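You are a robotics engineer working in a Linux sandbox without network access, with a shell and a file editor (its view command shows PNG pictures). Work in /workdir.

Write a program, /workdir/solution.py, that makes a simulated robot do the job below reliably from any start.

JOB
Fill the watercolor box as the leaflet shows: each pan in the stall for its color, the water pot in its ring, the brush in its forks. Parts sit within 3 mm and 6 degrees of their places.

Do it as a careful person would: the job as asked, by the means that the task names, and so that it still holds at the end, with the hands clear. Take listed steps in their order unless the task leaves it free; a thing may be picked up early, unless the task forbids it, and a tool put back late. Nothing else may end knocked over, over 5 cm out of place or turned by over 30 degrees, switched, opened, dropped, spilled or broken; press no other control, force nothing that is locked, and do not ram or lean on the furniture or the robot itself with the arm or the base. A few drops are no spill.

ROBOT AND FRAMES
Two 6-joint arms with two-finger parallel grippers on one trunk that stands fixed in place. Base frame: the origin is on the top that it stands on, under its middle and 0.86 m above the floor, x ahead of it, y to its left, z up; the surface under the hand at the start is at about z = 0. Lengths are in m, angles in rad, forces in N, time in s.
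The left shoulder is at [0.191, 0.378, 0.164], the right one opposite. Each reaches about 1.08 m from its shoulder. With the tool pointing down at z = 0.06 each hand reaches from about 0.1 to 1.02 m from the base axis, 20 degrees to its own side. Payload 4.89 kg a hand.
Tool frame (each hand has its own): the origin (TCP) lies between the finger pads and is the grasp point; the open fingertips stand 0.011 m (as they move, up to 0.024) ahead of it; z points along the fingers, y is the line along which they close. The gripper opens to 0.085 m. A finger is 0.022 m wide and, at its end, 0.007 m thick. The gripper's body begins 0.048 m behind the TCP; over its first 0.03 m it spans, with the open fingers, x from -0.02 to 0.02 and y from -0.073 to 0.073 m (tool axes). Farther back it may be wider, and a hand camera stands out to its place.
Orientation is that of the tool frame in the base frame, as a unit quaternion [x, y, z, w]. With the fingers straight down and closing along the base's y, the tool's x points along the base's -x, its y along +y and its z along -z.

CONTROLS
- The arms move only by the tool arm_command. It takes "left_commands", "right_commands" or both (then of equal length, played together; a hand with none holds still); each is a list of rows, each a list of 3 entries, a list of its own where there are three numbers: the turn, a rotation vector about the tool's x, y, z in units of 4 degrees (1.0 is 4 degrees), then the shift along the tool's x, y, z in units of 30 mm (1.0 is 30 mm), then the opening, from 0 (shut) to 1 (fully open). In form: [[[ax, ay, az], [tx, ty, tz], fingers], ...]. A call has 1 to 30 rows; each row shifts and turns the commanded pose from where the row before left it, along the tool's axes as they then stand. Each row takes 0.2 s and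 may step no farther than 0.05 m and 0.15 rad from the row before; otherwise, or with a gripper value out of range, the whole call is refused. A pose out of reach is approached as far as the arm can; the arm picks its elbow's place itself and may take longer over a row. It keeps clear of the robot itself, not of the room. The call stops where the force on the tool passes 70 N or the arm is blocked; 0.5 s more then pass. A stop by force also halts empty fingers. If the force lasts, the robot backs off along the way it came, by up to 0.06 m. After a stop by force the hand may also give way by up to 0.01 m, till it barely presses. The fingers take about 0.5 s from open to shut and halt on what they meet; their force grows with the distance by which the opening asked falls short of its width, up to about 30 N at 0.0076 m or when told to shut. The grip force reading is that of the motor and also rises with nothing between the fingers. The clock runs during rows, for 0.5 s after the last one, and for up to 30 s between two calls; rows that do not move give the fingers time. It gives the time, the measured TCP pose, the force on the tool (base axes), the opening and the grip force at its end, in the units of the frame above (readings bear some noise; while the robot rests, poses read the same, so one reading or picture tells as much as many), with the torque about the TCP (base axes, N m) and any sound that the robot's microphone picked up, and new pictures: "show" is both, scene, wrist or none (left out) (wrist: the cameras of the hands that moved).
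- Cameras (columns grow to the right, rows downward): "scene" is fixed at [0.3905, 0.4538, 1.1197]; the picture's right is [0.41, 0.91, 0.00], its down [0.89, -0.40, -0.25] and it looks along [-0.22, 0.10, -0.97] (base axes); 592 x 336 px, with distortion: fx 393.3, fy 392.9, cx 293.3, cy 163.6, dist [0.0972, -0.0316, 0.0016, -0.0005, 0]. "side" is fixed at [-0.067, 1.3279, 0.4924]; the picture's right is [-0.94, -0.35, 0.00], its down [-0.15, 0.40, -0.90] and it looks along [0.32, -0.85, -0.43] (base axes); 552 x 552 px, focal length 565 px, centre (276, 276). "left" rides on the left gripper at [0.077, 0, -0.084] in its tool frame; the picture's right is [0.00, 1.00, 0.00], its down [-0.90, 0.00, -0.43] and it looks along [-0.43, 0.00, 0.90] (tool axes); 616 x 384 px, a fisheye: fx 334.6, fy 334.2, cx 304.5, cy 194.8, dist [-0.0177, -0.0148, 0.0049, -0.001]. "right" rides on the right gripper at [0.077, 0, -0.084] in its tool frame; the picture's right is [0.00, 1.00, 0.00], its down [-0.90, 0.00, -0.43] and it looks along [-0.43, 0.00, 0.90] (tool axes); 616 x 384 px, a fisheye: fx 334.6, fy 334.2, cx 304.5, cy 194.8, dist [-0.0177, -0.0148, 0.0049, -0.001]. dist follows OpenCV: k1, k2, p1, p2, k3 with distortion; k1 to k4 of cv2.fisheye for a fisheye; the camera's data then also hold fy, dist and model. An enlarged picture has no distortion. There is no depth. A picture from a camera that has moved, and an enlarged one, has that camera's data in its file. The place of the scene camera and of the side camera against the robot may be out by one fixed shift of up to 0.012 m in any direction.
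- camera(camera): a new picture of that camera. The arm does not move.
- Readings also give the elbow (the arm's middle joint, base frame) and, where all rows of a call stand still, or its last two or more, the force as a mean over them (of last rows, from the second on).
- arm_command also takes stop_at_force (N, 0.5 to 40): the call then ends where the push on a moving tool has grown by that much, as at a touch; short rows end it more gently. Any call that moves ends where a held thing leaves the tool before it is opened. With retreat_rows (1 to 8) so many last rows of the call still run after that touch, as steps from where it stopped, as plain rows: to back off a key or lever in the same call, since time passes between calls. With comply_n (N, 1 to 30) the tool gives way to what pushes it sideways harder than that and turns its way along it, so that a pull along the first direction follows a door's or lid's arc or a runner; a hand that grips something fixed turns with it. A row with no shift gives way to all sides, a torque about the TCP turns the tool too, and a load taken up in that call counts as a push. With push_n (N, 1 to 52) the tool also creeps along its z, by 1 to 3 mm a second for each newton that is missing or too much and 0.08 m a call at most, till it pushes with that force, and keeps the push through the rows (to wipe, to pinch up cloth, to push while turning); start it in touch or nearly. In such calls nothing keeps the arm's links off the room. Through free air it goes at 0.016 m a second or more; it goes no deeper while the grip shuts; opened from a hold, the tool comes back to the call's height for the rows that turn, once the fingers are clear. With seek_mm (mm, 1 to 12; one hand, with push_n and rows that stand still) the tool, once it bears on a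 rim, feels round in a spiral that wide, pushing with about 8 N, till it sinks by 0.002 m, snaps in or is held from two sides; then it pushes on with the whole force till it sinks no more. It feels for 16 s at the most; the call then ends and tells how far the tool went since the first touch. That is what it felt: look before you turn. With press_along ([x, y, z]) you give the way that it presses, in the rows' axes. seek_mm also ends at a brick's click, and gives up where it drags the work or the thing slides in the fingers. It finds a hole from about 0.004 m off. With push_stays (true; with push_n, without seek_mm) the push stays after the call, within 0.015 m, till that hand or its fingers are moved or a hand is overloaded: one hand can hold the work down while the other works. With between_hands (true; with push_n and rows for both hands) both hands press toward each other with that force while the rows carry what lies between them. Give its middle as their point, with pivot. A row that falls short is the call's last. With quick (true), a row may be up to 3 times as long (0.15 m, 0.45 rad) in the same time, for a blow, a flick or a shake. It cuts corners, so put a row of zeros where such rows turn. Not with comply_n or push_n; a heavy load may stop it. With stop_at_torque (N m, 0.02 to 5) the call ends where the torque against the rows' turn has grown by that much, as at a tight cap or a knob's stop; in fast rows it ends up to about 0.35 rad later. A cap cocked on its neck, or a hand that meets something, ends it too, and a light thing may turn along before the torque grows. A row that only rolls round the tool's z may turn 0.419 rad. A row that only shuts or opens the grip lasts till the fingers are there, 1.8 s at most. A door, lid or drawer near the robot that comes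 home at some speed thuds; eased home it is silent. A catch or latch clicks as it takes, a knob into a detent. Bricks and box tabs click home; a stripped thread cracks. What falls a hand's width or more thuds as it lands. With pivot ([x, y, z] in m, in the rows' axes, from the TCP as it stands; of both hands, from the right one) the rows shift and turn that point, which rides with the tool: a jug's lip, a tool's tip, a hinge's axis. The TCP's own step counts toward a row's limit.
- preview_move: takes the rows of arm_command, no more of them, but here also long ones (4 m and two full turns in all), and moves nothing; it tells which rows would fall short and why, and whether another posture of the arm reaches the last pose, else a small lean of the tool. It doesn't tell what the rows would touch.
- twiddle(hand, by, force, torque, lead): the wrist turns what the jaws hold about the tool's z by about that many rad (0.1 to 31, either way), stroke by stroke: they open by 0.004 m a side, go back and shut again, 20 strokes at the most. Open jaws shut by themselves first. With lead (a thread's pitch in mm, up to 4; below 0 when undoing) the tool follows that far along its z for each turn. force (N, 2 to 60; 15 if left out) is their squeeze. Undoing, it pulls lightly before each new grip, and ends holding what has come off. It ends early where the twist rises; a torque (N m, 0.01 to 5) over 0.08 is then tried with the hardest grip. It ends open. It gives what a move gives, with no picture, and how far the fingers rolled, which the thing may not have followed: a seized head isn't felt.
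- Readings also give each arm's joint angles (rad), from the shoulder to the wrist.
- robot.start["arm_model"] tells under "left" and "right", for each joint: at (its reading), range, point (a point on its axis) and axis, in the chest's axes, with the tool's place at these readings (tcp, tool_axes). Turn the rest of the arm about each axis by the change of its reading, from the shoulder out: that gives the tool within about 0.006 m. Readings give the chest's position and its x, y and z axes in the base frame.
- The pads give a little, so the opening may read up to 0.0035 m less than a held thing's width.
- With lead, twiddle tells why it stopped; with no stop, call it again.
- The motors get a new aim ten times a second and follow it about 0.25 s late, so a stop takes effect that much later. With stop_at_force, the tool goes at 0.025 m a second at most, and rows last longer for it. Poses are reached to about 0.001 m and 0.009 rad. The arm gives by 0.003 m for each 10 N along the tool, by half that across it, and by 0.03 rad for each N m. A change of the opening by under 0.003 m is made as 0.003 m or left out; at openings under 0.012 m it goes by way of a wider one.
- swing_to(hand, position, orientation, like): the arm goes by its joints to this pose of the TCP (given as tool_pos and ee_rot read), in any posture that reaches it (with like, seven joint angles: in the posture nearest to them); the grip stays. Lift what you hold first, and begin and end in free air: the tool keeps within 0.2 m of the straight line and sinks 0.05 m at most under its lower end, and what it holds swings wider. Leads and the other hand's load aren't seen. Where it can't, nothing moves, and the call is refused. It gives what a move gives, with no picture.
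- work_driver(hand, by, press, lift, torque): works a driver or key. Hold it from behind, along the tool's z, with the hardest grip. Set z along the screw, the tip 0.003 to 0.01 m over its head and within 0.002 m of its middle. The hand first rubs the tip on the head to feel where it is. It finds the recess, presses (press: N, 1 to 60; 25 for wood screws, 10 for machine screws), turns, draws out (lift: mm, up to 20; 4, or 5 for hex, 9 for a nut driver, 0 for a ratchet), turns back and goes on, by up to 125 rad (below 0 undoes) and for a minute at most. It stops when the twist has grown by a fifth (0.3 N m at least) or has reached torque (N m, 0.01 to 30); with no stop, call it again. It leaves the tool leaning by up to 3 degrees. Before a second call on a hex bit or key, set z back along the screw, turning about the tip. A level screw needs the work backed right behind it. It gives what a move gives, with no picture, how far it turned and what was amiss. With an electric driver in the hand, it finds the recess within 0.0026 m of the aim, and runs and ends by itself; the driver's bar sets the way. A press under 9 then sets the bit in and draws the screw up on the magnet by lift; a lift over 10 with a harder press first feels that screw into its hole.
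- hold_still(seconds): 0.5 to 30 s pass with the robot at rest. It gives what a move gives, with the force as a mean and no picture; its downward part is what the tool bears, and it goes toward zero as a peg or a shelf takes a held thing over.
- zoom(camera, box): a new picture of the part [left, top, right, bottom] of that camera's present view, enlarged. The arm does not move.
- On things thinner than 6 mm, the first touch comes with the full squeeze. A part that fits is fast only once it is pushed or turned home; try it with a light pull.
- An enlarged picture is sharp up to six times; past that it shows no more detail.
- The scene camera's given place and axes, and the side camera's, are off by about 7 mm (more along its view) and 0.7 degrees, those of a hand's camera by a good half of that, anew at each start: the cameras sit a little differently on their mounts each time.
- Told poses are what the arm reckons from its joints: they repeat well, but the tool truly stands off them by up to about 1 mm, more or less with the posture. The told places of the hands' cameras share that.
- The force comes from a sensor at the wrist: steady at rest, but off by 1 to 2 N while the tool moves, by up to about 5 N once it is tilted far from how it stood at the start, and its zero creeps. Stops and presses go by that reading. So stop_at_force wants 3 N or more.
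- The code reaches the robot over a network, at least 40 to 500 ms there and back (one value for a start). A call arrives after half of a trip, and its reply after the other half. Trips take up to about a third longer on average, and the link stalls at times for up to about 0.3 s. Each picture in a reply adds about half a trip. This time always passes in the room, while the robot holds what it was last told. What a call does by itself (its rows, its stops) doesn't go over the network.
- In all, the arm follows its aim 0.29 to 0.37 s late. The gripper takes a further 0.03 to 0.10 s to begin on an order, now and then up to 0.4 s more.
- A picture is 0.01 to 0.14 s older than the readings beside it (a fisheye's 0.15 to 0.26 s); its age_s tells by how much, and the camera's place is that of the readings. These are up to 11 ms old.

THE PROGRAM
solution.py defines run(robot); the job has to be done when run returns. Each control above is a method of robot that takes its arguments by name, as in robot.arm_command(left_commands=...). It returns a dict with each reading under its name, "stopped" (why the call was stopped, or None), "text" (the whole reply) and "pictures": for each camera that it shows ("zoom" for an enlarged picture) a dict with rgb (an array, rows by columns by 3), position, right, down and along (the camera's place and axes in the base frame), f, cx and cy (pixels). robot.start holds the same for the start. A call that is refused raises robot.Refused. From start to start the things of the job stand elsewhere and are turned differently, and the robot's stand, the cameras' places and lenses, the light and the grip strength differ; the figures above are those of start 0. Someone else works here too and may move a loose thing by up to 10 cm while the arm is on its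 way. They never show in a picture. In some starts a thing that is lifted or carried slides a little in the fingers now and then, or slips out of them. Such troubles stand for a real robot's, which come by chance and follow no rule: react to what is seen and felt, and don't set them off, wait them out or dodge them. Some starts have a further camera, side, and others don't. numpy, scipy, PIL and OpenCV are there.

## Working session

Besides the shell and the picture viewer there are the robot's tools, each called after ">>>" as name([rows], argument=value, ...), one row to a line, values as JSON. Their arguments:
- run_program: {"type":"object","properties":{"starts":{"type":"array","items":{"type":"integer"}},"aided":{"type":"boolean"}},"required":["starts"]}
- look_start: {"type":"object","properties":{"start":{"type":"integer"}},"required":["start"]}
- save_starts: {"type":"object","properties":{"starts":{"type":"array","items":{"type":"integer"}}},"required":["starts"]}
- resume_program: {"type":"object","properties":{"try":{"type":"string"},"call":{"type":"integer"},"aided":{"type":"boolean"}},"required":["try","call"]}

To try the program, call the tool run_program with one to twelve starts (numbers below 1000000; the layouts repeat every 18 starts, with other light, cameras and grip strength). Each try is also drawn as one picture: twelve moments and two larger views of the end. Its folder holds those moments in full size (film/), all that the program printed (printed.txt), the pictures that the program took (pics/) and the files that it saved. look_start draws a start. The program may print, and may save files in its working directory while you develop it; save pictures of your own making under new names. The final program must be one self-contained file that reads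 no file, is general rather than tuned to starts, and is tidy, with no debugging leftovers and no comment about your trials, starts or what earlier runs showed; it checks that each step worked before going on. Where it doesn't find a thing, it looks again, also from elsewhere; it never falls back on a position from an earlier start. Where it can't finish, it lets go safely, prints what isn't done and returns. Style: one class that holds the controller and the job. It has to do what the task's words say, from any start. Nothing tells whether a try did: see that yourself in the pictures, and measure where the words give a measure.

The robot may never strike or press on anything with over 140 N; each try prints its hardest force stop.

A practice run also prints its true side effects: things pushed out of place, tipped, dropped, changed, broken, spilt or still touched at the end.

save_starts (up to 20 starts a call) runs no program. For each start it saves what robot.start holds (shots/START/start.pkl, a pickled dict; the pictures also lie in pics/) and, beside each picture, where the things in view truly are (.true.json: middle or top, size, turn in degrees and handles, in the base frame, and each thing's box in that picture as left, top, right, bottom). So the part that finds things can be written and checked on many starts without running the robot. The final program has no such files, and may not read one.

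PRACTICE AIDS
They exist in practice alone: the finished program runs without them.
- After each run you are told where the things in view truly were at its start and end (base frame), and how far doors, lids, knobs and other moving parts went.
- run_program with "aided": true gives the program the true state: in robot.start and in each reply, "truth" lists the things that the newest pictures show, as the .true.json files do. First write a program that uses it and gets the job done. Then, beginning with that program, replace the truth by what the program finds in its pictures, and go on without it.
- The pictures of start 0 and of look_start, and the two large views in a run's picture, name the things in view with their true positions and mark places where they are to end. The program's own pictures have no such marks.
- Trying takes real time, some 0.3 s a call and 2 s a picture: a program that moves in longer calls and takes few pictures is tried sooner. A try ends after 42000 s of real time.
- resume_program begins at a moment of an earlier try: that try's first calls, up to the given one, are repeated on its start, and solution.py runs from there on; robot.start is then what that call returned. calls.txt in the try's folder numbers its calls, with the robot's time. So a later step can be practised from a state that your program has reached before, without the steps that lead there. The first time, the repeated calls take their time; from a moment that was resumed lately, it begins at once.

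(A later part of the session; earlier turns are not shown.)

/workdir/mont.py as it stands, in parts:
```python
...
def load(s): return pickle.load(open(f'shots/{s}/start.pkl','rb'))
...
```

>>> run_program(starts=[0], aided=true)

```text
start 0: the program ran to its end; ended at 13 s after 13 calls; force stops 0; side effects: none; picture: runs/004_start0/film.png
truly, at the start (base frame, m): paint pan middle [0.253, 0.667, 0.016], turned 130.0 degrees; paint pan middle [0.352, 0.668, 0.016], turned 97.0 degrees; paint pan middle [0.269, 0.22, 0.016], turned -75.0 degrees; paint pan middle [0.144, 0.762, 0.008], turned -3.0 degrees; paint pan middle [0.328, 0.8, 0.016], turned 77.0 degrees; paint pan middle [0.233, 0.312, 0.016], turned 23.0 degrees; paint pan middle [0.223, 0.803, 0.016], turned 164.0 degrees; paint pan middle [0.177, 0.222, 0.016], turned -161.0 degrees; paint pan middle [0.148, 0.834, 0.013], turned -101.0 degrees; paint pan middle [0.291, 0.346, 0.016], turned -149.0 degrees; water pot middle [0.266, 0.73, 0.025], turned 52.0 degrees; pocket brush middle [0.356, 0.308, 0.013], turned -90.0 degrees; airbrush colour cup middle [0.38, 0.91, 0.016], turned 90.0 degrees; glass mulling slab middle [0.52, -0.05, 0.005], turned -90.0 degrees; airbrush colour cup middle [0.38, 0.97, 0.016], turned 90.0 degrees; ink bottle middle [0.767, 0.063, 0.321], turned -89.0 degrees
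truly, at the end (base frame, m): paint pan middle [0.253, 0.667, 0.016], turned 130.0 degrees; paint pan middle [0.352, 0.668, 0.016], turned 97.0 degrees; paint pan middle [0.269, 0.22, 0.016], turned -75.0 degrees; paint pan middle [0.144, 0.762, 0.008], turned -3.0 degrees; paint pan middle [0.328, 0.8, 0.016], turned 77.0 degrees; paint pan middle [0.233, 0.312, 0.016], turned 23.0 degrees; paint pan middle [0.223, 0.803, 0.016], turned 164.0 degrees; paint pan middle [0.177, 0.222, 0.016], turned -161.0 degrees; paint pan middle [0.148, 0.834, 0.013], turned -101.0 degrees; paint pan middle [0.291, 0.346, 0.016], turned -149.0 degrees; water pot middle [0.266, 0.73, 0.025], turned 52.0 degrees; pocket brush middle [0.356, 0.308, 0.013], turned -90.0 degrees; watercolor box middle [0.28, 0.52, 0.02], turned -90.0 degrees; watercolor parts board middle [0.28, 0.52, 0.006], turned -90.0 degrees; glass mulling slab middle [0.52, -0.05, 0.005], turned -90.0 degrees; ink bottle middle [0.767, 0.063, 0.321], turned -89.0 degrees
[0.33, 0.5294, 0.2999] [-1.974, -1.14, 0.0, 2.274, 0.761, 0.862, -2.112] None
{'name': 'watercolor leaflet', 'centre': [0.535, 0.554, 0.133], 'size': [0.42, 0.193, 0.265], 'yaw': -85.0, 'tilt': 0, 'foot_top_z': [0.0, 0.265]}
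{'name': 'watercolor box', 'centre': [0.28, 0.52, 0.02], 'size': [0.216, 0.222, 0.024], 'yaw': -90.0, 'tilt': 0, 'foot_top_z': [0.008, 0.032]}
1.30 times; it has an f, cx and cy of its own {'position': array([0.2167, 0.5293, 0.3051]), 'right': array([-2.1e-03,  1.0e+00, -8.0e-04]), 'down': array([0.3352, 0.0015, 0.9422]), 'along': array([ 0.9422,  0.0017, -0.3352]), 'f': 435.1, 'cx': 295.5, 'cy': 395.7, 'age_s': 0.189, 'rgb': (616, 616, 3)}
[0.3302, 0.5197, 0.1996] [-0.651, -0.311, 0.0, 2.176, 1.583, 1.777, -0.62] None
2.41 times; it has an f, cx and cy of its own {'position': array([0.2869, 0.5198, 0.3051]), 'right': array([-0.0025,  1.    , -0.0032]), 'down': array([0.9951, 0.0028, 0.0983]), 'along': array([ 0.0983, -0.003 , -0.9951]), 'f': 804.9, 'cx': 291.1, 'cy': 547.5, 'age_s': 0.193, 'rgb': (616, 616, 3)}
6.87 times; it has an f, cx and cy of its own {'position': array([0.2869, 0.5198, 0.3051]), 'right': array([-0.0026,  1.    , -0.0034]), 'down': array([0.9951, 0.0029, 0.0983]), 'along': array([ 0.0983, -0.0032, -0.9951]), 'f': 2297.9, 'cx': 782.7, 'cy': 966.4, 'age_s': 0.172, 'rgb': (616, 616, 3)}
6.87 times; it has an f, cx and cy of its own {'position': array([0.2869, 0.5198, 0.3051]), 'right': array([-0.0026,  1.    , -0.0034]), 'down': array([0.9951, 0.0029, 0.0983]), 'along': array([ 0.0983, -0.0032, -0.9951]), 'f': 2297.9, 'cx': 491.1, 'cy': 1110.2, 'age_s': 0.161, 'rgb': (616, 616, 3)}
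6.87 times; it has an f, cx and cy of its own {'position': array([0.2869, 0.5198, 0.3051]), 'right': array([-0.0026,  1.    , -0.0034]), 'down': array([0.9951, 0.0029, 0.0983]), 'along': array([ 0.0983, -0.0032, -0.9951]), 'f': 2297.9, 'cx': -107.5, 'cy': 1119.9, 'age_s': 0.166, 'rgb': (616, 616, 3)}
[0.3001, 0.55, 0.12] [-1.114, -0.707, 0.0, 2.653, 2.093, 1.471, -0.579] None
[0.2203, 0.5504, 0.0799] [-1.635, -0.445, 0.0, 2.58, 1.63, 1.428, -2.897] None
```

```bash
cd /workdir; ls runs/004_start0/pics | grep png; python3 -c "
import cv2,glob,numpy as np
fs=sorted(f for f in glob.glob('runs/004_start0/pics/*zoom.png'))
ims=[cv2.imread(f) for f in fs]
cv2.imwrite('viz/a.png',cv2.resize(ims[0][::-1,::-1],None,fx=1.6,fy=1.6,interpolation=cv2.INTER_CUBIC))
cv2.imwrite('viz/b.png',np.vstack([np.hstack(ims[1:3]),np.hstack(ims[3:5])]))
fs=sorted(f for f in glob.glob('runs/004_start0/pics/*left.png'))
cv2.imwrite('viz/c.png',np.hstack([cv2.imread(f) for f in fs[-2:]]))
"
```

```text
000_left.png
000_right.png
000_scene.png
000_side.png
002_left.png
003_zoom.png
006_left.png
007_zoom.png
008_zoom.png
009_zoom.png
010_zoom.png
012_left.png
015_left.png
```

View /workdir/viz/a.png

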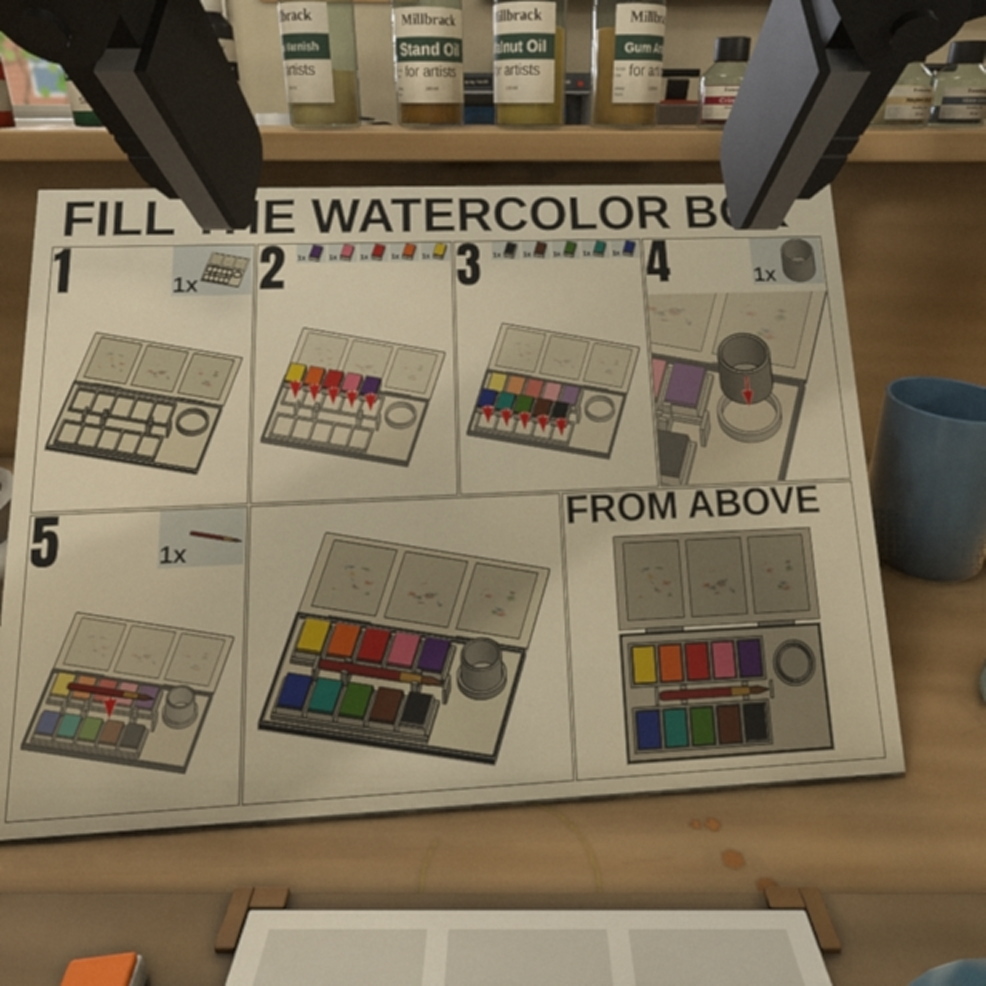

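View /workdir/viz/b.png

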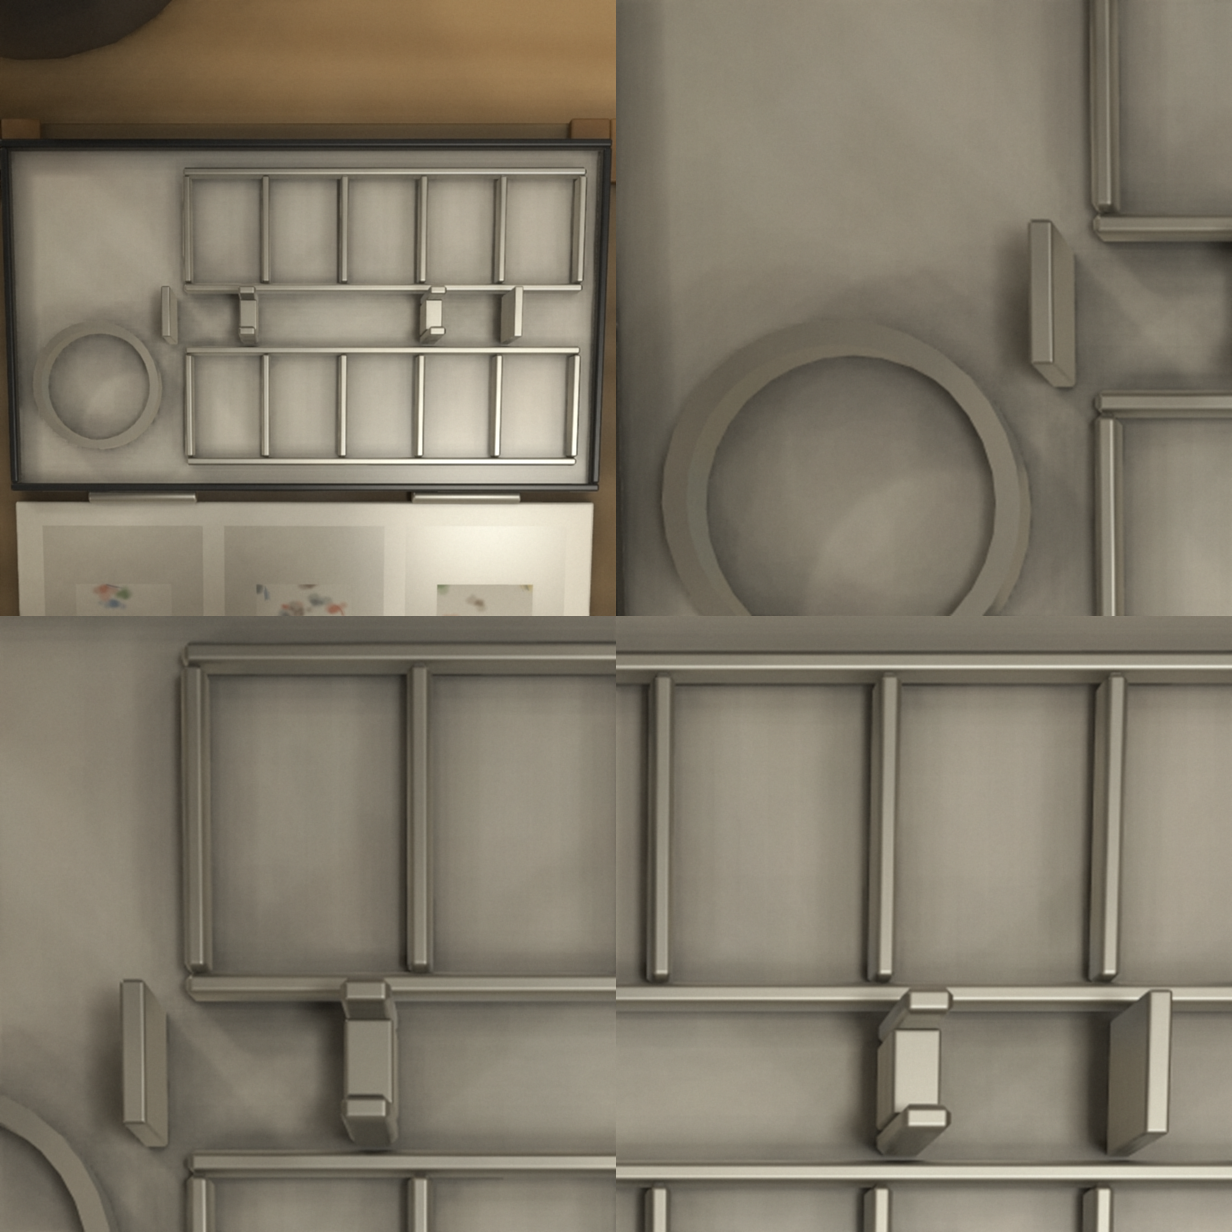

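View /workdir/viz/c.png

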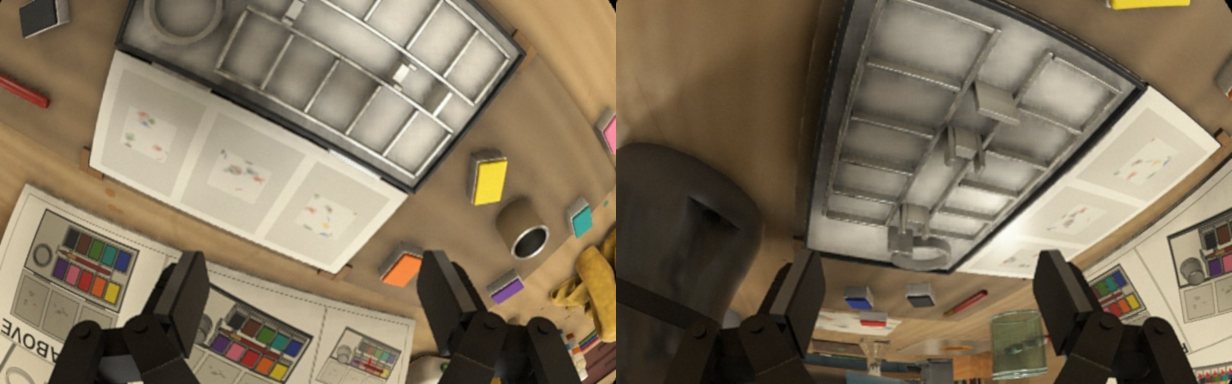

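```bash
cd /workdir
cat > lib.py <<'E'
import numpy as np, pickle, cv2
from scipy.spatial.transform import Rotation as Rot
DOWN=np.diag([-1.,1,-1])
def rv(v): return Rot.from_rotvec(v).as_matrix()
def ori(yaw,pitch=0,roll=0):
    "yaw about base z (deg); pitch>0: fingers point away from camera side"
    return rv([0,0,np.radians(yaw)])@rv([0,-np.radians(pitch),0])@rv([np.radians(roll),0,0])@DOWN
class Kin:
    def __init__(s,m,chest):
        idx=[0,1,3,4,5,6]
        s.q0=np.array(m['at'])[idx]; s.lim=np.array(m['range'])[idx]
        s.pt=np.array(m['point'])[idx]+chest; s.ax=np.array(m['axis'])[idx]; s.ax/=np.linalg.norm(s.ax,axis=1)[:,None]
        s.tcp=np.array(m['tcp'])+chest; s.R=Rot.from_matrix(np.array(m['tool_axes']).T).as_matrix()
    def fk(s,q):
        R=np.eye(3);t=np.zeros(3);P=[];A=[]
        for i in range(6):
            P.append(R@s.pt[i]+t);A.append(R@s.ax[i])
            Ri=cv2.Rodrigues(s.ax[i]*(q[i]-s.q0[i]))[0]
            t=t+R@(s.pt[i]-Ri@s.pt[i]);R=R@Ri
        return R@s.tcp+t,R@s.R,np.array(P),np.array(A)
    def ik(s,p,R,q):
        q=np.array(q,float)
        for _ in range(60):
            pp,RR,P,A=s.fk(q)
            e=np.r_[p-pp,0.3*cv2.Rodrigues(R@RR.T)[0].ravel()]
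            if np.linalg.norm(e)<1e-4: return q
            J=np.c_[np.cross(A,pp-P),0.3*A].T
            d=J.T@np.linalg.solve(J@J.T+1e-5*np.eye(6),e)
            q+=d*min(1,0.4/np.abs(d).max())
        return None
class H:
    def __init__(s,robot):
        s.robot=robot; s.r=robot.start; s.log=[]; s.grip={'left':1.,'right':1.}
    def pose(s,h='left'):
        return np.array(s.r[h+'_tool_pos']),Rot.from_quat(s.r[h+'_ee_rot']).as_matrix()
    def q(s,h='left'): return np.array(s.r[h+'_joint angles'])
    def rows(s,p,R,h='left',step=0.04,turn=0.13,grip=None,frm=None):
        p0,R0=frm or s.pose(h)
        w=Rot.from_matrix(R0.T@R).as_rotvec()
        n=max(1,int(np.ceil(np.linalg.norm(p-p0)/step)),int(np.ceil(np.linalg.norm(w)/turn)))
        g=s.grip[h] if grip is None else grip
        return [[(w/n/np.radians(4)).tolist(),((R0@rv(w*i/n)).T@(p-p0)/n/0.03).tolist(),g] for i in range(n)]
    def move(s,p,R,h='left',step=0.04,grip=None,**kw):
        if grip is not None: s.grip[h]=grip
        p=np.array(p,float)
        rows=s.rows(p,R,h,step)
        for i in range(0,len(rows),30):
            s.r=s.robot.arm_command(**{h+'_commands':rows[i:i+30]},**kw)
            if s.r['stopped']: print('stopped',s.r['stopped']); break
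        pp,RR=s.pose(h)
        return np.round((pp-p)*1000,2),np.round(np.degrees(Rot.from_matrix(RR@R.T).as_rotvec()),2)
    def swing(s,p,R,h='left',like=None):
        try:
            kw={'like':list(map(float,like))} if like is not None else {}
            s.r=s.robot.swing_to(hand=h,position=list(map(float,p)),orientation=Rot.from_matrix(R).as_quat().tolist(),**kw)
            return True
        except s.robot.Refused as e:
            print('refused',e); return False
    def keep(s,r,tag,h):
        d={k:v for k,v in r.items() if k not in('text',)}
        d['tag']=tag; d['pose']=s.pose(h); d['q']=s.q(h); d['opening']=s.r[h+'_opening']
        s.log.append(d); return r
    def cam(s,h='left',tag=''):
        return s.keep(s.robot.camera(camera=h),tag,h)['pictures'][h]
    def zoom_at(s,pts,h='left',tag='',margin=6):
        p,R=s.pose(h)
        c=p+R@[0.077,0,-0.084]
        ax=np.array([[0,1,0],[-0.9023,0,-0.431],[-0.431,0,0.9023]])@R.T
        X=(np.array(pts,float)-c)@ax.T
        m=s.robot.start['pictures'][h] if h in s.robot.start.get('pictures',{}) else dict(f=334.6,fy=334.2,cx=304.5,cy=194.8,dist=[-0.0177,-0.0148,0.0049,-0.001])
        K=np.array([[m['f'],0,m['cx']],[0,m['fy'],m['cy']],[0,0,1]])
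        uv=cv2.fisheye.distortPoints((X[:,:2]/X[:,2:])[None],K,np.array(m['dist'],float))[0]
        lo=uv.min(0)-margin;hi=uv.max(0)+margin
        box=[int(max(0,lo[0])),int(max(0,lo[1])),int(min(616,hi[0])),int(min(384,hi[1]))]
        return s.keep(s.robot.zoom(camera=h,box=box),tag,h)['pictures']['zoom']
    def view(s,target,dist,yaw,pitch):
        "tool pose whose camera looks at target a bit above the picture centre"
        R=ori(yaw,pitch)
        d=R@rv([0,-np.radians(25.5-12),0])@[0,0,1.]
        return np.array(target)-dist*d-R@[0.077,0,-0.084],R
    def save(s,name='log.pkl'): pickle.dump(s.log,open(name,'wb'))
def cube(c,sx,sy,sz):
    return np.array([[x,y,z] for x in(-sx,sx) for y in(-sy,sy) for z in(-sz,sz)])/2+c
E
cat > solution.py <<'E'
import sys,os
sys.path.insert(0,'/workdir')
from lib import *
def run(robot):
    print(os.getcwd())
    h=H(robot)
    print(h.move([0.33,0.60,0.25],ori(0,-15)),h.q())
    print(h.r['text'])
    for i in range(3):
        print('zero',h.move(*h.pose()),h.pose()[0])
    for i in range(3):
        print('again',h.move([0.33,0.60,0.25],ori(0,-15)))
    # reach
    for name,p in (('n0',[0.2,0.4965]),('n1',[0.2,0.5245]),('n2',[0.2,0.553]),('n3',[0.2,0.581]),('f0',[0.264,0.4965]),('pot',[0.262,0.452])):
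        for yaw,pitch in ((0,0),(0,-15),(0,-25),(180,0),(180,15),(180,25),(90,0),(90,-15),(90,-25),(-90,0),(-90,15),(-90,25)):
            R=ori(yaw,pitch); P=np.array([p[0],p[1],0.02])-R[:,2]*0.022
            up=np.array([0.3,0.6,0.15])
            rows=h.rows(up,R,step=1,turn=1)+h.rows(P,R,step=0.03,frm=(up,R))
            r=robot.preview_move(left_commands=rows)
            print(name,yaw,pitch,r['text'][:330].replace('\n',' | '))
    print(r.keys())
E
```

```text
(no output)
```

>>> run_program(starts=[0])

```text
start 0: the program ran to its end; ended at 24 s after 79 calls; force stops 0; side effects: none; picture: runs/005_start0/film.png
truly, at the start (base frame, m): paint pan middle [0.253, 0.667, 0.016], turned 130.0 degrees; paint pan middle [0.352, 0.668, 0.016], turned 97.0 degrees; paint pan middle [0.269, 0.22, 0.016], turned -75.0 degrees; paint pan middle [0.144, 0.762, 0.008], turned -3.0 degrees; paint pan middle [0.328, 0.8, 0.016], turned 77.0 degrees; paint pan middle [0.233, 0.312, 0.016], turned 23.0 degrees; paint pan middle [0.223, 0.803, 0.016], turned 164.0 degrees; paint pan middle [0.177, 0.222, 0.016], turned -161.0 degrees; paint pan middle [0.148, 0.834, 0.013], turned -101.0 degrees; paint pan middle [0.291, 0.346, 0.016], turned -149.0 degrees; water pot middle [0.266, 0.73, 0.025], turned 52.0 degrees; pocket brush middle [0.356, 0.308, 0.013], turned -90.0 degrees; airbrush colour cup middle [0.38, 0.91, 0.016], turned 90.0 degrees; glass mulling slab middle [0.52, -0.05, 0.005], turned -90.0 degrees; airbrush colour cup middle [0.38, 0.97, 0.016], turned 90.0 degrees; ink bottle middle [0.767, 0.063, 0.321], turned -89.0 degrees
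truly, at the end (base frame, m): paint pan middle [0.253, 0.667, 0.016], turned 130.0 degrees; paint pan middle [0.352, 0.668, 0.016], turned 97.0 degrees; paint pan middle [0.269, 0.22, 0.016], turned -75.0 degrees; paint pan middle [0.144, 0.762, 0.008], turned -3.0 degrees; paint pan middle [0.328, 0.8, 0.016], turned 77.0 degrees; paint pan middle [0.233, 0.312, 0.016], turned 23.0 degrees; paint pan middle [0.223, 0.803, 0.016], turned 164.0 degrees; paint pan middle [0.177, 0.222, 0.016], turned -161.0 degrees; paint pan middle [0.148, 0.834, 0.013], turned -101.0 degrees; paint pan middle [0.291, 0.346, 0.016], turned -149.0 degrees; water pot middle [0.266, 0.73, 0.025], turned 52.0 degrees; pocket brush middle [0.356, 0.308, 0.013], turned -90.0 degrees; watercolor box middle [0.28, 0.52, 0.02], turned -90.0 degrees; watercolor parts board middle [0.28, 0.52, 0.006], turned -90.0 degrees; watercolor leaflet middle [0.535, 0.554, 0.133], turned -85.0 degrees; glass mulling slab middle [0.52, -0.05, 0.005], turned -90.0 degrees
 axes)
f0 90 -15 every row is in reach
f0 90 -25 every row is in reach
f0 -90 0 left hand would fall short: row 8 (row 8: the arm would meet the robot's body; short by 0.016 m and 0.0 rad; no clear posture reaches the last pose from here; it does with the tool turned by [0.0, 0.262, 0.0] rad about the base axes)
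f0 -90 15 every row is in reach
f0 -90 25 every row is in reach
pot 0 0 left hand would fall short: row 7, 8 (row 7: the arm would meet the robot's body; short by 0.006 m and 0.0 rad; no clear posture reaches the last pose from here; it does with the tool turned by [-0.262, 0.0, 0.0] rad about the base axes)
pot 0 -15 every row is in reach
pot 0 -25 every row is in reach
pot 180 0 left hand would fall short: row 3, 4, 5, 6, 7, 8, 9, 10, 11 (row 3: joint 6 at its end (1 is at the shoulder); short by 0.009 m and 0.262 rad; no clear posture reaches the last pose from here; it does with the tool turned by [0.262, 0.0, 0.0] rad about the base axes)
pot 180 15 left hand would fall short: row 3, 4, 5, 6, 7, 8, 9, 10, 11 (row 3: joint 6 at its end (1 is at the shoulder); short by 0.006 m and 0.175 rad; another posture of the arm reaches the last pose)
pot 180 25 left hand would fall short: row 3, 4, 5, 6, 7, 8, 9, 10, 11 (row 3: joint 6 at its end (1 is at the shoulder); short by 0.003 m and 0.087 rad; another posture of the arm reaches the last pose)
pot 90 0 left hand would fall short: row 8, 9 (row 8: the arm would meet the robot's body; short by 0.006 m and 0.0 rad; no clear posture reaches the last pose from here; it does with the tool turned by [-0.192, 0.192, 0.0] rad about the base axes)
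pot 90 -15 left hand would fall short: row 9 (row 9: the arm would meet the robot's body; short by 0.02 m and 0.0 rad; no clear posture reaches the last pose from here; it does with the tool turned by [-0.192, 0.175, -0.052] rad about the base axes)
pot 90 -25 left hand would fall short: row 9 (row 9: the arm would meet the robot's body; short by 0.011 m and 0.0 rad; no clear posture reaches the last pose from here; it does with the tool turned by [-0.262, 0.0, 0.0] rad about the base axes)
pot -90 0 left hand would fall short: row 8, 9 (row 8: the arm would meet the robot's body; short by 0.006 m and 0.0 rad; no clear posture reaches the last pose from here; it does with the tool turned by [0.0, 0.262, 0.0] rad about the base axes)
pot -90 15 every row is in reach
pot -90 25 every row is in reach
dict_keys(['stopped', 'text', 'every row is in reach', 'pictures'])
```

```bash
cd /workdir; sed -e 's/left hand would fall short: //; s/no clear posture reaches the last pose from here;//; s/it does with the tool turned by/TURN/; s/rad about the base axes//; s/(1 is at the shoulder)//; s/the arm would meet the robot.s body/BODY/' runs/005_start0/printed.txt | grep -v '^right\|^chest\|^f0\|^pot' | cut -c1-130
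```

```text
/workdir/runs/005_start0
(array([-0.5,  0. ,  0.4]), array([ 0.23, -0.18, -0.03])) [-0.86  -0.318  0.     2.059  1.573  1.768 -0.843]
time_s: 2.5
left_tool_pos: [0.3295, 0.6, 0.2504]
left_ee_rot: [0.0, 0.992, 0.002, -0.129]
left_force: [-0.9, -1.1, 0.6]
left_moment: [0.16, -0.11, -0.03]
left_opening: 0.0852
left_grasp_force: 0.0
left_joint angles: [-0.86, -0.318, 0.0, 2.059, 1.573, 1.768, -0.843]
left_elbow: [-0.021, 0.3148, 0.5681]
left joints allow a turn about the tool's z of: [2.094, -3.84]
zero (array([0.3, 0.2, 0.1]), array([-0.24,  0.  , -0.08])) [0.3298 0.6002 0.2505]
zero (array([0., 0., 0.]), array([0., 0., 0.])) [0.3298 0.6002 0.2505]
zero (array([0., 0., 0.]), array([0., 0., 0.])) [0.3298 0.6002 0.2505]
again (array([ 0.9,  0. , -0.5]), array([ 0.  , -0.18,  0.  ]))
again (array([-0.2, -0.1,  0.1]), array([ 0.23,  0.29, -0.03]))
again (array([-0.1,  0.1,  0. ]), array([-0.47, -0.05, -0.05]))
n0 0 0 row 5, 6, 7 (row 5: BODY; short by 0.004 m and 0.0 rad;  TURN [-0.367, 0.367, 0.0] )
n0 0 -15 row 7 (row 7: BODY; short by 0.007 m and 0.0 rad;  TURN [-0.244, 0.0, 0.07] )
n0 0 -25 every row is in reach
n0 180 0 row 3, 4, 5, 6, 7, 8, 9, 10 (row 3: joint 6 at its end ; short by 0.009 m and 0.262 rad;  TURN [0.192, 0.192, 0.0] )
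n0 180 15 row 3, 4, 5, 6, 7, 8, 9, 10 (row 3: joint 6 at its end ; short by 0.006 m and 0.175 rad;  TURN [-0.244, 0.0, 0.07] )
n0 180 25 row 3, 4, 5, 6, 7, 8, 9, 10 (row 3: joint 6 at its end ; short by 0.003 m and 0.087 rad; another posture of the arm reac
n0 90 0 row 6, 7, 8 (row 6: BODY; short by 0.02 m and 0.0 rad;  TURN [-0.367, 0.367, 0.0] )
n0 90 -15 row 7, 8 (row 7: BODY; short by 0.031 m and 0.0 rad;  TURN [-0.367, 0.349, -0.087] )
n0 90 -25 row 7, 8 (row 7: BODY; short by 0.013 m and 0.0 rad;  TURN [-0.192, 0.175, -0.07] )
n0 -90 0 row 7, 8 (row 7: BODY; short by 0.02 m and 0.0 rad;  TURN [0.192, 0.192, 0.0] )
n0 -90 15 row 8 (row 8: BODY; short by 0.032 m and 0.0 rad;  TURN [0.0, 0.262, -0.07] )
n0 -90 25 row 8 (row 8: joint 6 at its end ; short by 0.016 m and 0.0 rad;  TURN [0.0, 0.244, -0.105] )
n1 0 0 row 6, 7 (row 6: BODY; short by 0.017 m and 0.0 rad;  TURN [-0.192, 0.192, 0.0] )
n1 0 -15 every row is in reach
n1 0 -25 every row is in reach
n1 180 0 row 3, 4, 5, 6, 7, 8, 9, 10 (row 3: joint 6 at its end ; short by 0.009 m and 0.262 rad;  TURN [-0.192, 0.192, 0.0] )
n1 180 15 row 3, 4, 5, 6, 7, 8, 9, 10 (row 3: joint 6 at its end ; short by 0.006 m and 0.175 rad; another posture of the arm reac
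n1 180 25 row 3, 4, 5, 6, 7, 8, 9, 10 (row 3: joint 6 at its end ; short by 0.003 m and 0.087 rad; another posture of the arm reac
n1 90 0 row 6, 7, 8 (row 6: BODY; short by 0.009 m and 0.0 rad;  TURN [-0.367, 0.367, 0.0] )
n1 90 -15 row 7, 8 (row 7: BODY; short by 0.014 m and 0.0 rad;  TURN [-0.192, 0.175, -0.052] )
n1 90 -25 row 8 (row 8: BODY; short by 0.017 m and 0.0 rad;  TURN [-0.262, 0.0, 0.0] )
n1 -90 0 row 7, 8 (row 7: BODY; short by 0.013 m and 0.0 rad;  TURN [0.192, 0.192, 0.0] )
n1 -90 15 row 8 (row 8: joint 6 at its end ; short by 0.01 m and 0.0 rad; another posture of the arm reaches the last pose)
n1 -90 25 row 8 (row 8: joint 6 at its end ; short by 0.019 m and 0.0 rad; another posture of the arm reaches the last pose)
n2 0 0 row 6, 7 (row 6: BODY; short by 0.004 m and 0.0 rad;  TURN [-0.262, 0.0, 0.0] )
n2 0 -15 every row is in reach
n2 0 -25 every row is in reach
n2 180 0 row 3, 4, 5, 6, 7, 8, 9, 10 (row 3: joint 6 at its end ; short by 0.009 m and 0.262 rad;  TURN [-0.262, 0.0, 0.0] )
n2 180 15 row 3, 4, 5, 6, 7, 8, 9, 10 (row 3: joint 6 at its end ; short by 0.006 m and 0.175 rad; another posture of the arm reac
n2 180 25 row 3, 4, 5, 6, 7, 8, 9, 10 (row 3: joint 6 at its end ; short by 0.003 m and 0.087 rad; another posture of the arm reac
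n2 90 0 row 7, 8 (row 7: BODY; short by 0.024 m and 0.0 rad;  TURN [-0.192, 0.192, 0.0] )
n2 90 -15 row 8 (row 8: BODY; short by 0.015 m and 0.0 rad;  TURN [-0.262, 0.0, 0.0] )
n2 90 -25 every row is in reach
n2 -90 0 row 7, 8 (row 7: BODY; short by 0.004 m and 0.0 rad; another posture of the arm reaches the last pose)
n2 -90 15 row 8 (row 8: joint 6 at its end ; short by 0.014 m and 0.0 rad; another posture of the arm reaches the last pose)
n2 -90 25 row 8 (row 8: joint 6 at its end ; short by 0.018 m and 0.0 rad; another posture of the arm reaches the last pose)
n3 0 0 row 6 (row 6: BODY; short by 0.019 m and 0.0 rad;  TURN [-0.262, 0.0, 0.0] )
n3 0 -15 every row is in reach
n3 0 -25 every row is in reach
n3 180 0 row 3, 4, 5, 6, 7, 8, 9 (row 3: joint 6 at its end ; short by 0.009 m and 0.262 rad;  TURN [0.262, 0.0, 0.0] )
n3 180 15 row 3, 4, 5, 6, 7, 8, 9 (row 3: joint 6 at its end ; short by 0.006 m and 0.175 rad; another posture of the arm reaches 
n3 180 25 row 3, 4, 5, 6, 7, 8, 9 (row 3: joint 6 at its end ; short by 0.003 m and 0.087 rad; another posture of the arm reaches 
n3 90 0 row 7 (row 7: BODY; short by 0.03 m and 0.0 rad;  TURN [-0.262, 0.0, 0.0] )
n3 90 -15 every row is in reach
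n3 90 -25 every row is in reach
n3 -90 0 row 7 (row 7: BODY; short by 0.019 m and 0.0 rad; another posture of the arm reaches the last pose)
n3 -90 15 row 7 (row 7: joint 6 at its end ; short by 0.016 m and 0.0 rad; another posture of the arm reaches the last pose)
n3 -90 25 row 7 (row 7: joint 6 at its end ; short by 0.021 m and 0.0 rad; another posture of the arm reaches the last pose)
dict_keys(['stopped', 'text', 'every row is in reach', 'pictures'])
```

```bash
cd /workdir; cat > solution.py <<'E'
import sys,os
sys.path.insert(0,'/workdir')
from lib import *
def run(robot):
    h=H(robot)
    h.move([0.33,0.60,0.25],ori(0,-15))
    tray=np.array([0.232,0.52,0.015])
    def goto(p,R):
        e=h.move(p,R); 
        h.r=robot.hold_still(seconds=0.5)
        print(np.round(p,3),e,h.q())
    for dist,yaw,pitch in ((0.28,0,-15),(0.28,0,-40),(0.28,45,-25),(0.28,90,-35),(0.28,135,-35),(0.28,90,-50),(0.30,-45,-25),(0.30,-80,10),(0.3,-60,30)):
        p,R=h.view(tray,dist,yaw,pitch)
        goto(p,R)
        h.zoom_at(cube(tray,0.13,0.22,0.02),tag='box')
        h.zoom_at(cube([0.24,0.478,0.02],0.07,0.07,0.02),tag='ring')
        h.zoom_at(cube([0.24,0.585,0.02],0.06,0.06,0.02),tag='fork')
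    for name,c,s in (('pan',[0.352,0.668,0.016],0.045),('pot',[0.266,0.73,0.025],0.05),('brush',[0.356,0.308,0.013],0.12)):
        for dist,yaw,pitch in ((0.22,0,-13),(0.2,0,35),(0.2,-70,35)):
            p,R=h.view(c,dist,yaw,pitch)
            goto(p+[0,0,0.0],R)
            h.zoom_at(cube(c,min(s,0.045),s,0.02),tag=name)
        if name=='pot': goto([0.33,0.6,0.2],ori(0,-10))
    goto([0.33,0.56,0.12],ori(0,-15))
    for g in (1,0.6,0.45,0.3,0.12,0):
        h.move(*h.pose(),grip=g)
        h.r=robot.hold_still(seconds=0.5)
        print(g,h.r['left_opening'],h.r['left_grasp_force'])
        h.keep(robot.zoom(camera='left',box=[170,190,440,384]),'finger','left')
    h.move(*h.pose(),grip=1)
    rng=np.random.default_rng(0)
    p0=np.array([0.26,0.56,0.08]);R0=ori(0,-25)
    print(h.move(p0,R0))
    for i in range(12):
        d=rng.normal(0,0.001,3)
        print('small',np.round(d*1000,1),h.move(p0+d,R0),h.r['left_force'])
    h.save()
E
```

```text
(no output)
```

>>> run_program(starts=[0])

```text
start 0: the program ran to its end; ended at 120 s after 109 calls; force stops 0; side effects: none; picture: runs/006_start0/film.png
truly, at the start (base frame, m): paint pan middle [0.253, 0.667, 0.016], turned 130.0 degrees; paint pan middle [0.352, 0.668, 0.016], turned 97.0 degrees; paint pan middle [0.269, 0.22, 0.016], turned -75.0 degrees; paint pan middle [0.144, 0.762, 0.008], turned -3.0 degrees; paint pan middle [0.328, 0.8, 0.016], turned 77.0 degrees; paint pan middle [0.233, 0.312, 0.016], turned 23.0 degrees; paint pan middle [0.223, 0.803, 0.016], turned 164.0 degrees; paint pan middle [0.177, 0.222, 0.016], turned -161.0 degrees; paint pan middle [0.148, 0.834, 0.013], turned -101.0 degrees; paint pan middle [0.291, 0.346, 0.016], turned -149.0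 degrees; water pot middle [0.266, 0.73, 0.025], turned 52.0 degrees; pocket brush middle [0.356, 0.308, 0.013], turned -90.0 degrees; airbrush colour cup middle [0.38, 0.91, 0.016], turned 90.0 degrees; glass mulling slab middle [0.52, -0.05, 0.005], turned -90.0 degrees; airbrush colour cup middle [0.38, 0.97, 0.016], turned 90.0 degrees; ink bottle middle [0.767, 0.063, 0.321], turned -89.0 degrees
truly, at the end (base frame, m): paint pan middle [0.253, 0.667, 0.016], turned 130.0 degrees; paint pan middle [0.352, 0.668, 0.016], turned 97.0 degrees; paint pan middle [0.269, 0.22, 0.016], turned -75.0 degrees; paint pan middle [0.144, 0.762, 0.008], turned -3.0 degrees; paint pan middle [0.328, 0.8, 0.016], turned 77.0 degrees; paint pan middle [0.233, 0.312, 0.016], turned 23.0 degrees; paint pan middle [0.223, 0.803, 0.016], turned 164.0 degrees; paint pan middle [0.177, 0.222, 0.016], turned -161.0 degrees; paint pan middle [0.148, 0.834, 0.013], turned -101.0 degrees; paint pan middle [0.291, 0.346, 0.016], turned -149.0 degrees; water pot middle [0.266, 0.73, 0.025], turned 52.0 degrees; pocket brush middle [0.356, 0.308, 0.013], turned -90.0 degrees; watercolor box middle [0.28, 0.52, 0.02], turned -90.0 degrees; watercolor parts board middle [0.28, 0.52, 0.006], turned -90.0 degrees; watercolor leaflet middle [0.535, 0.554, 0.133], turned -85.0 degrees; glass mulling slab middle [0.52, -0.05, 0.005], turned -90.0 degrees
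truly, parts that move: ultrasonic run key slides from 0 (shut) to 4 (open) mm: -0 at the start, -0 to -0 on the way, -0 at the end
([-0.32, -0.81, -0.08]), array([0.22, 0.1 , 0.22])) [-1.349  0.093  0.     2.058  1.621  1.255 -2.653]
[0.32  0.73  0.146] (array([0.39, 0.2 , 0.18]), array([-0.03, -0.03, -0.23])) [-1.086 -0.042  0.     2.136  1.988  1.77  -1.079]
[0.227 0.73  0.133] (array([-0.36, -0.5 ,  0.32]), array([ 0.11, -0.17,  0.03])) [-1.927 -0.36   0.     2.487  1.887  1.002 -1.998]
[0.253 0.766 0.133] (array([-0.02,  0.79, -0.08]), array([-0.03,  0.19, -0.17])) [-1.546  0.141  0.     1.963  1.525  1.361 -2.829]
[0.33 0.6  0.2 ] (array([ 0.4,  0.1, -0.5]), array([ 0.35, -0.02,  0.08])) [-0.902 -0.337  0.     2.21   1.768  1.71  -0.892]
[0.41  0.308 0.134] (array([-0.71, -0.5 , -0.42]), array([ 0.34,  0.1 , -0.04])) [-0.054 -0.094  0.     2.187  1.866  1.585 -0.052]
[0.317 0.308 0.121] (array([20.04,  0.  ,  3.42]), array([-0.11, 10.4 , -0.03])) [-0.133 -0.71   0.     2.766  2.48   1.513 -0.122]
[0.343 0.344 0.121] (array([ -5.22, -36.21,   3.32]), array([ 6.33,  9.24, 69.76])) [-0.133 -0.71   0.     2.766  2.482  1.513 -0.122]
[0.33 0.56 0.12] (array([-0.6,  0.1, -0.7]), array([-0.47, -0.18, -0.05])) [-0.784 -0.23   0.     2.354  1.936  1.749 -0.768]
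1 0.0852 0.0
0.6 0.0512 0.1
0.45 0.0384 0.1
0.3 0.0252 0.1
0.12 0.0103 0.0
0 0.0 21.8
(array([-0.4,  0.2,  1. ]), array([-0.11, -0.04,  0.02]))
small [ 0.1 -0.1  0.6] (array([ 0.57,  0.03, -0.64]), array([ 0.  , -0.04,  0.  ])) [0.6, -0.6, 1.1]
small [ 0.1 -0.5  0.4] (array([ 0.4 ,  0.44, -0.26]), array([ 0.  , -0.04,  0.  ])) [0.6, -1.0, 0.8]
small [ 1.3  0.9 -0.7] (array([-0.5 , -0.15,  0.7 ]), array([ 0.  , -0.04,  0.  ])) [0.3, -1.4, 1.0]
small [-1.3 -0.6  0. ] (array([0.37, 0.12, 0.06]), array([ 0.22,  0.54, -0.05])) [0.0, -1.1, 0.9]
small [-2.3 -0.2 -1.2] (array([-0.17,  0.12, -0.15]), array([ 0.  , -0.04,  0.  ])) [-0.1, -1.0, 0.7]
small [-0.7 -0.5 -0.3] (array([-0.07, -0.46, -0.38]), array([ 0.  , -0.04,  0.  ])) [0.4, -1.2, 0.8]
small [ 0.4  1.  -0.1] (array([-0.41, -0.04,  0.23]), array([ 0.  , -0.04,  0.  ])) [-0.3, -1.1, 0.9]
small [ 1.4 -0.7  0.4] (array([ 0.33, -0.03, -0.45]), array([ 0.  , -0.04,  0.  ])) [0.0, -1.2, 0.8]
small [ 0.9  0.1 -0.7] (array([-0.1 , -0.29,  0.64]), array([ 0.  , -0.04,  0.  ])) [0.1, -0.8, 1.0]
small [-0.9 -0.5  0.2] (array([ 0.42,  0.46, -0.52]), array([ 0.  , -0.04,  0.  ])) [-0.1, -1.5, 0.8]
small [-1.  -0.2 -0.2] (array([-0.69,  0.11,  0.06]), array([ 0.  , -0.04,  0.  ])) [0.0, -1.1, 0.3]
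small [0.5 0.2 0.4] (array([-0.14, -0.31,  0.64]), array([ 0.  , -0.04,  0.  ])) [0.3, -1.2, 0.5]
```

```bash
cd /workdir; head -14 runs/006_start0/printed.txt | cut -c1-150; cat > show.py <<'E'
import pickle,sys,numpy as np,cv2
def sheet(ims,cols,out,size=None):
    if size: ims=[cv2.resize(i,(size,int(size*i.shape[0]/i.shape[1])),interpolation=cv2.INTER_AREA) for i in ims]
    H=max(i.shape[0] for i in ims);W=max(i.shape[1] for i in ims)
    rows=-(-len(ims)//cols); m=np.zeros((rows*H,cols*W,3),np.uint8)
    for k,i in enumerate(ims): m[k//cols*H:k//cols*H+i.shape[0],k%cols*W:k%cols*W+i.shape[1]]=i
    cv2.imwrite(out,m[...,::-1])
E
python3 -c "
from show import *
L=pickle.load(open('runs/006_start0/log.pkl','rb'))
g=lambda *t:[list(d['pictures'].values())[0]['rgb'] for d in L if d['tag'] in t]
sheet(g('box'),3,'viz/a.png',440)
sheet(g('pan','pot','brush'),3,'viz/b.png',440)
sheet(g('finger'),3,'viz/c.png',440)
"
```

```text
[0.292 0.52  0.194] (array([ 0.73, -0.1 ,  0.26]), array([-0.24, -0.18, -0.08])) [-0.777 -0.483  0.     2.293  1.62   1.745 -0.761]
[0.362 0.52  0.152] (array([-0.33,  0.3 ,  0.46]), array([0.29, 0.13, 0.14])) [-0.506  0.059  0.     2.021  1.449  1.89  -0.396]
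[0.296 0.584 0.181] (array([ 0.08,  0.18, -0.01]), array([-0.47,  0.05, -0.22])) [-1.005 -0.218  0.     2.147  1.496  1.663 -0.204]
[0.232 0.638 0.163] (array([-0.5 , -0.61,  0.06]), array([ 0.1 , -0.24,  0.33])) [-1.47  -0.159  0.     2.166  1.401  1.51   0.084]
[0.149 0.603 0.163] (array([1.8 , 0.5 , 0.06]), array([ 0.  ,  0.02, -0.77])) [-2.082 -0.506  0.     2.384  1.281  1.426  0.215]
[0.232 0.672 0.127] (array([-0.1,  0.3, -0.5]), array([0.13, 0.07, 0.15])) [-1.487  0.152  0.     2.032  1.314  1.503  0.058]
[0.299 0.453 0.2  ] (array([-0.64, -0.36,  0.29]), array([ 0.29,  0.15, -0.22])) [-0.314 -0.473  0.     2.307  1.627  1.96  -1.061]
[0.227 0.549 0.221] (array([ 0.27,  0.14, -0.57]), array([ 0.  , -0.19, -0.05])) [-1.431 -0.784  0.     2.328  1.381  1.515 -2.833]
[0.183 0.605 0.198] (array([ 0.01,  0.38, -0.67]), array([-0.34, -0.18,  0.07])) [-1.827 -0.504  0.     2.281  1.264  1.438 -2.909]
[0.406 0.668 0.137] (array([-0.31, -0.8 , -0.62]), array([-0.1 ,  0.21,  0.13])) [-0.843  0.037  0.     2.072  1.957  1.738 -0.829]
[0.313 0.668 0.124] (array([0.34, 0.7 , 0.02]), array([ 0.1 ,  0.09, -0.33])) [-1.646 -0.45   0.     2.613  2.105  0.965 -1.67 ]
[0.339 0.704 0.124] (array([-0.32, -0.81, -0.08]), array([0.22, 0.1 , 0.22])) [-1.349  0.093  0.     2.058  1.621  1.255 -2.653]
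[0.32  0.73  0.146] (array([0.39, 0.2 , 0.18]), array([-0.03, -0.03, -0.23])) [-1.086 -0.042  0.     2.136  1.988  1.77  -1.079]
[0.227 0.73  0.133] (array([-0.36, -0.5 ,  0.32]), array([ 0.11, -0.17,  0.03])) [-1.927 -0.36   0.     2.487  1.887  1.002 -1.998]
```

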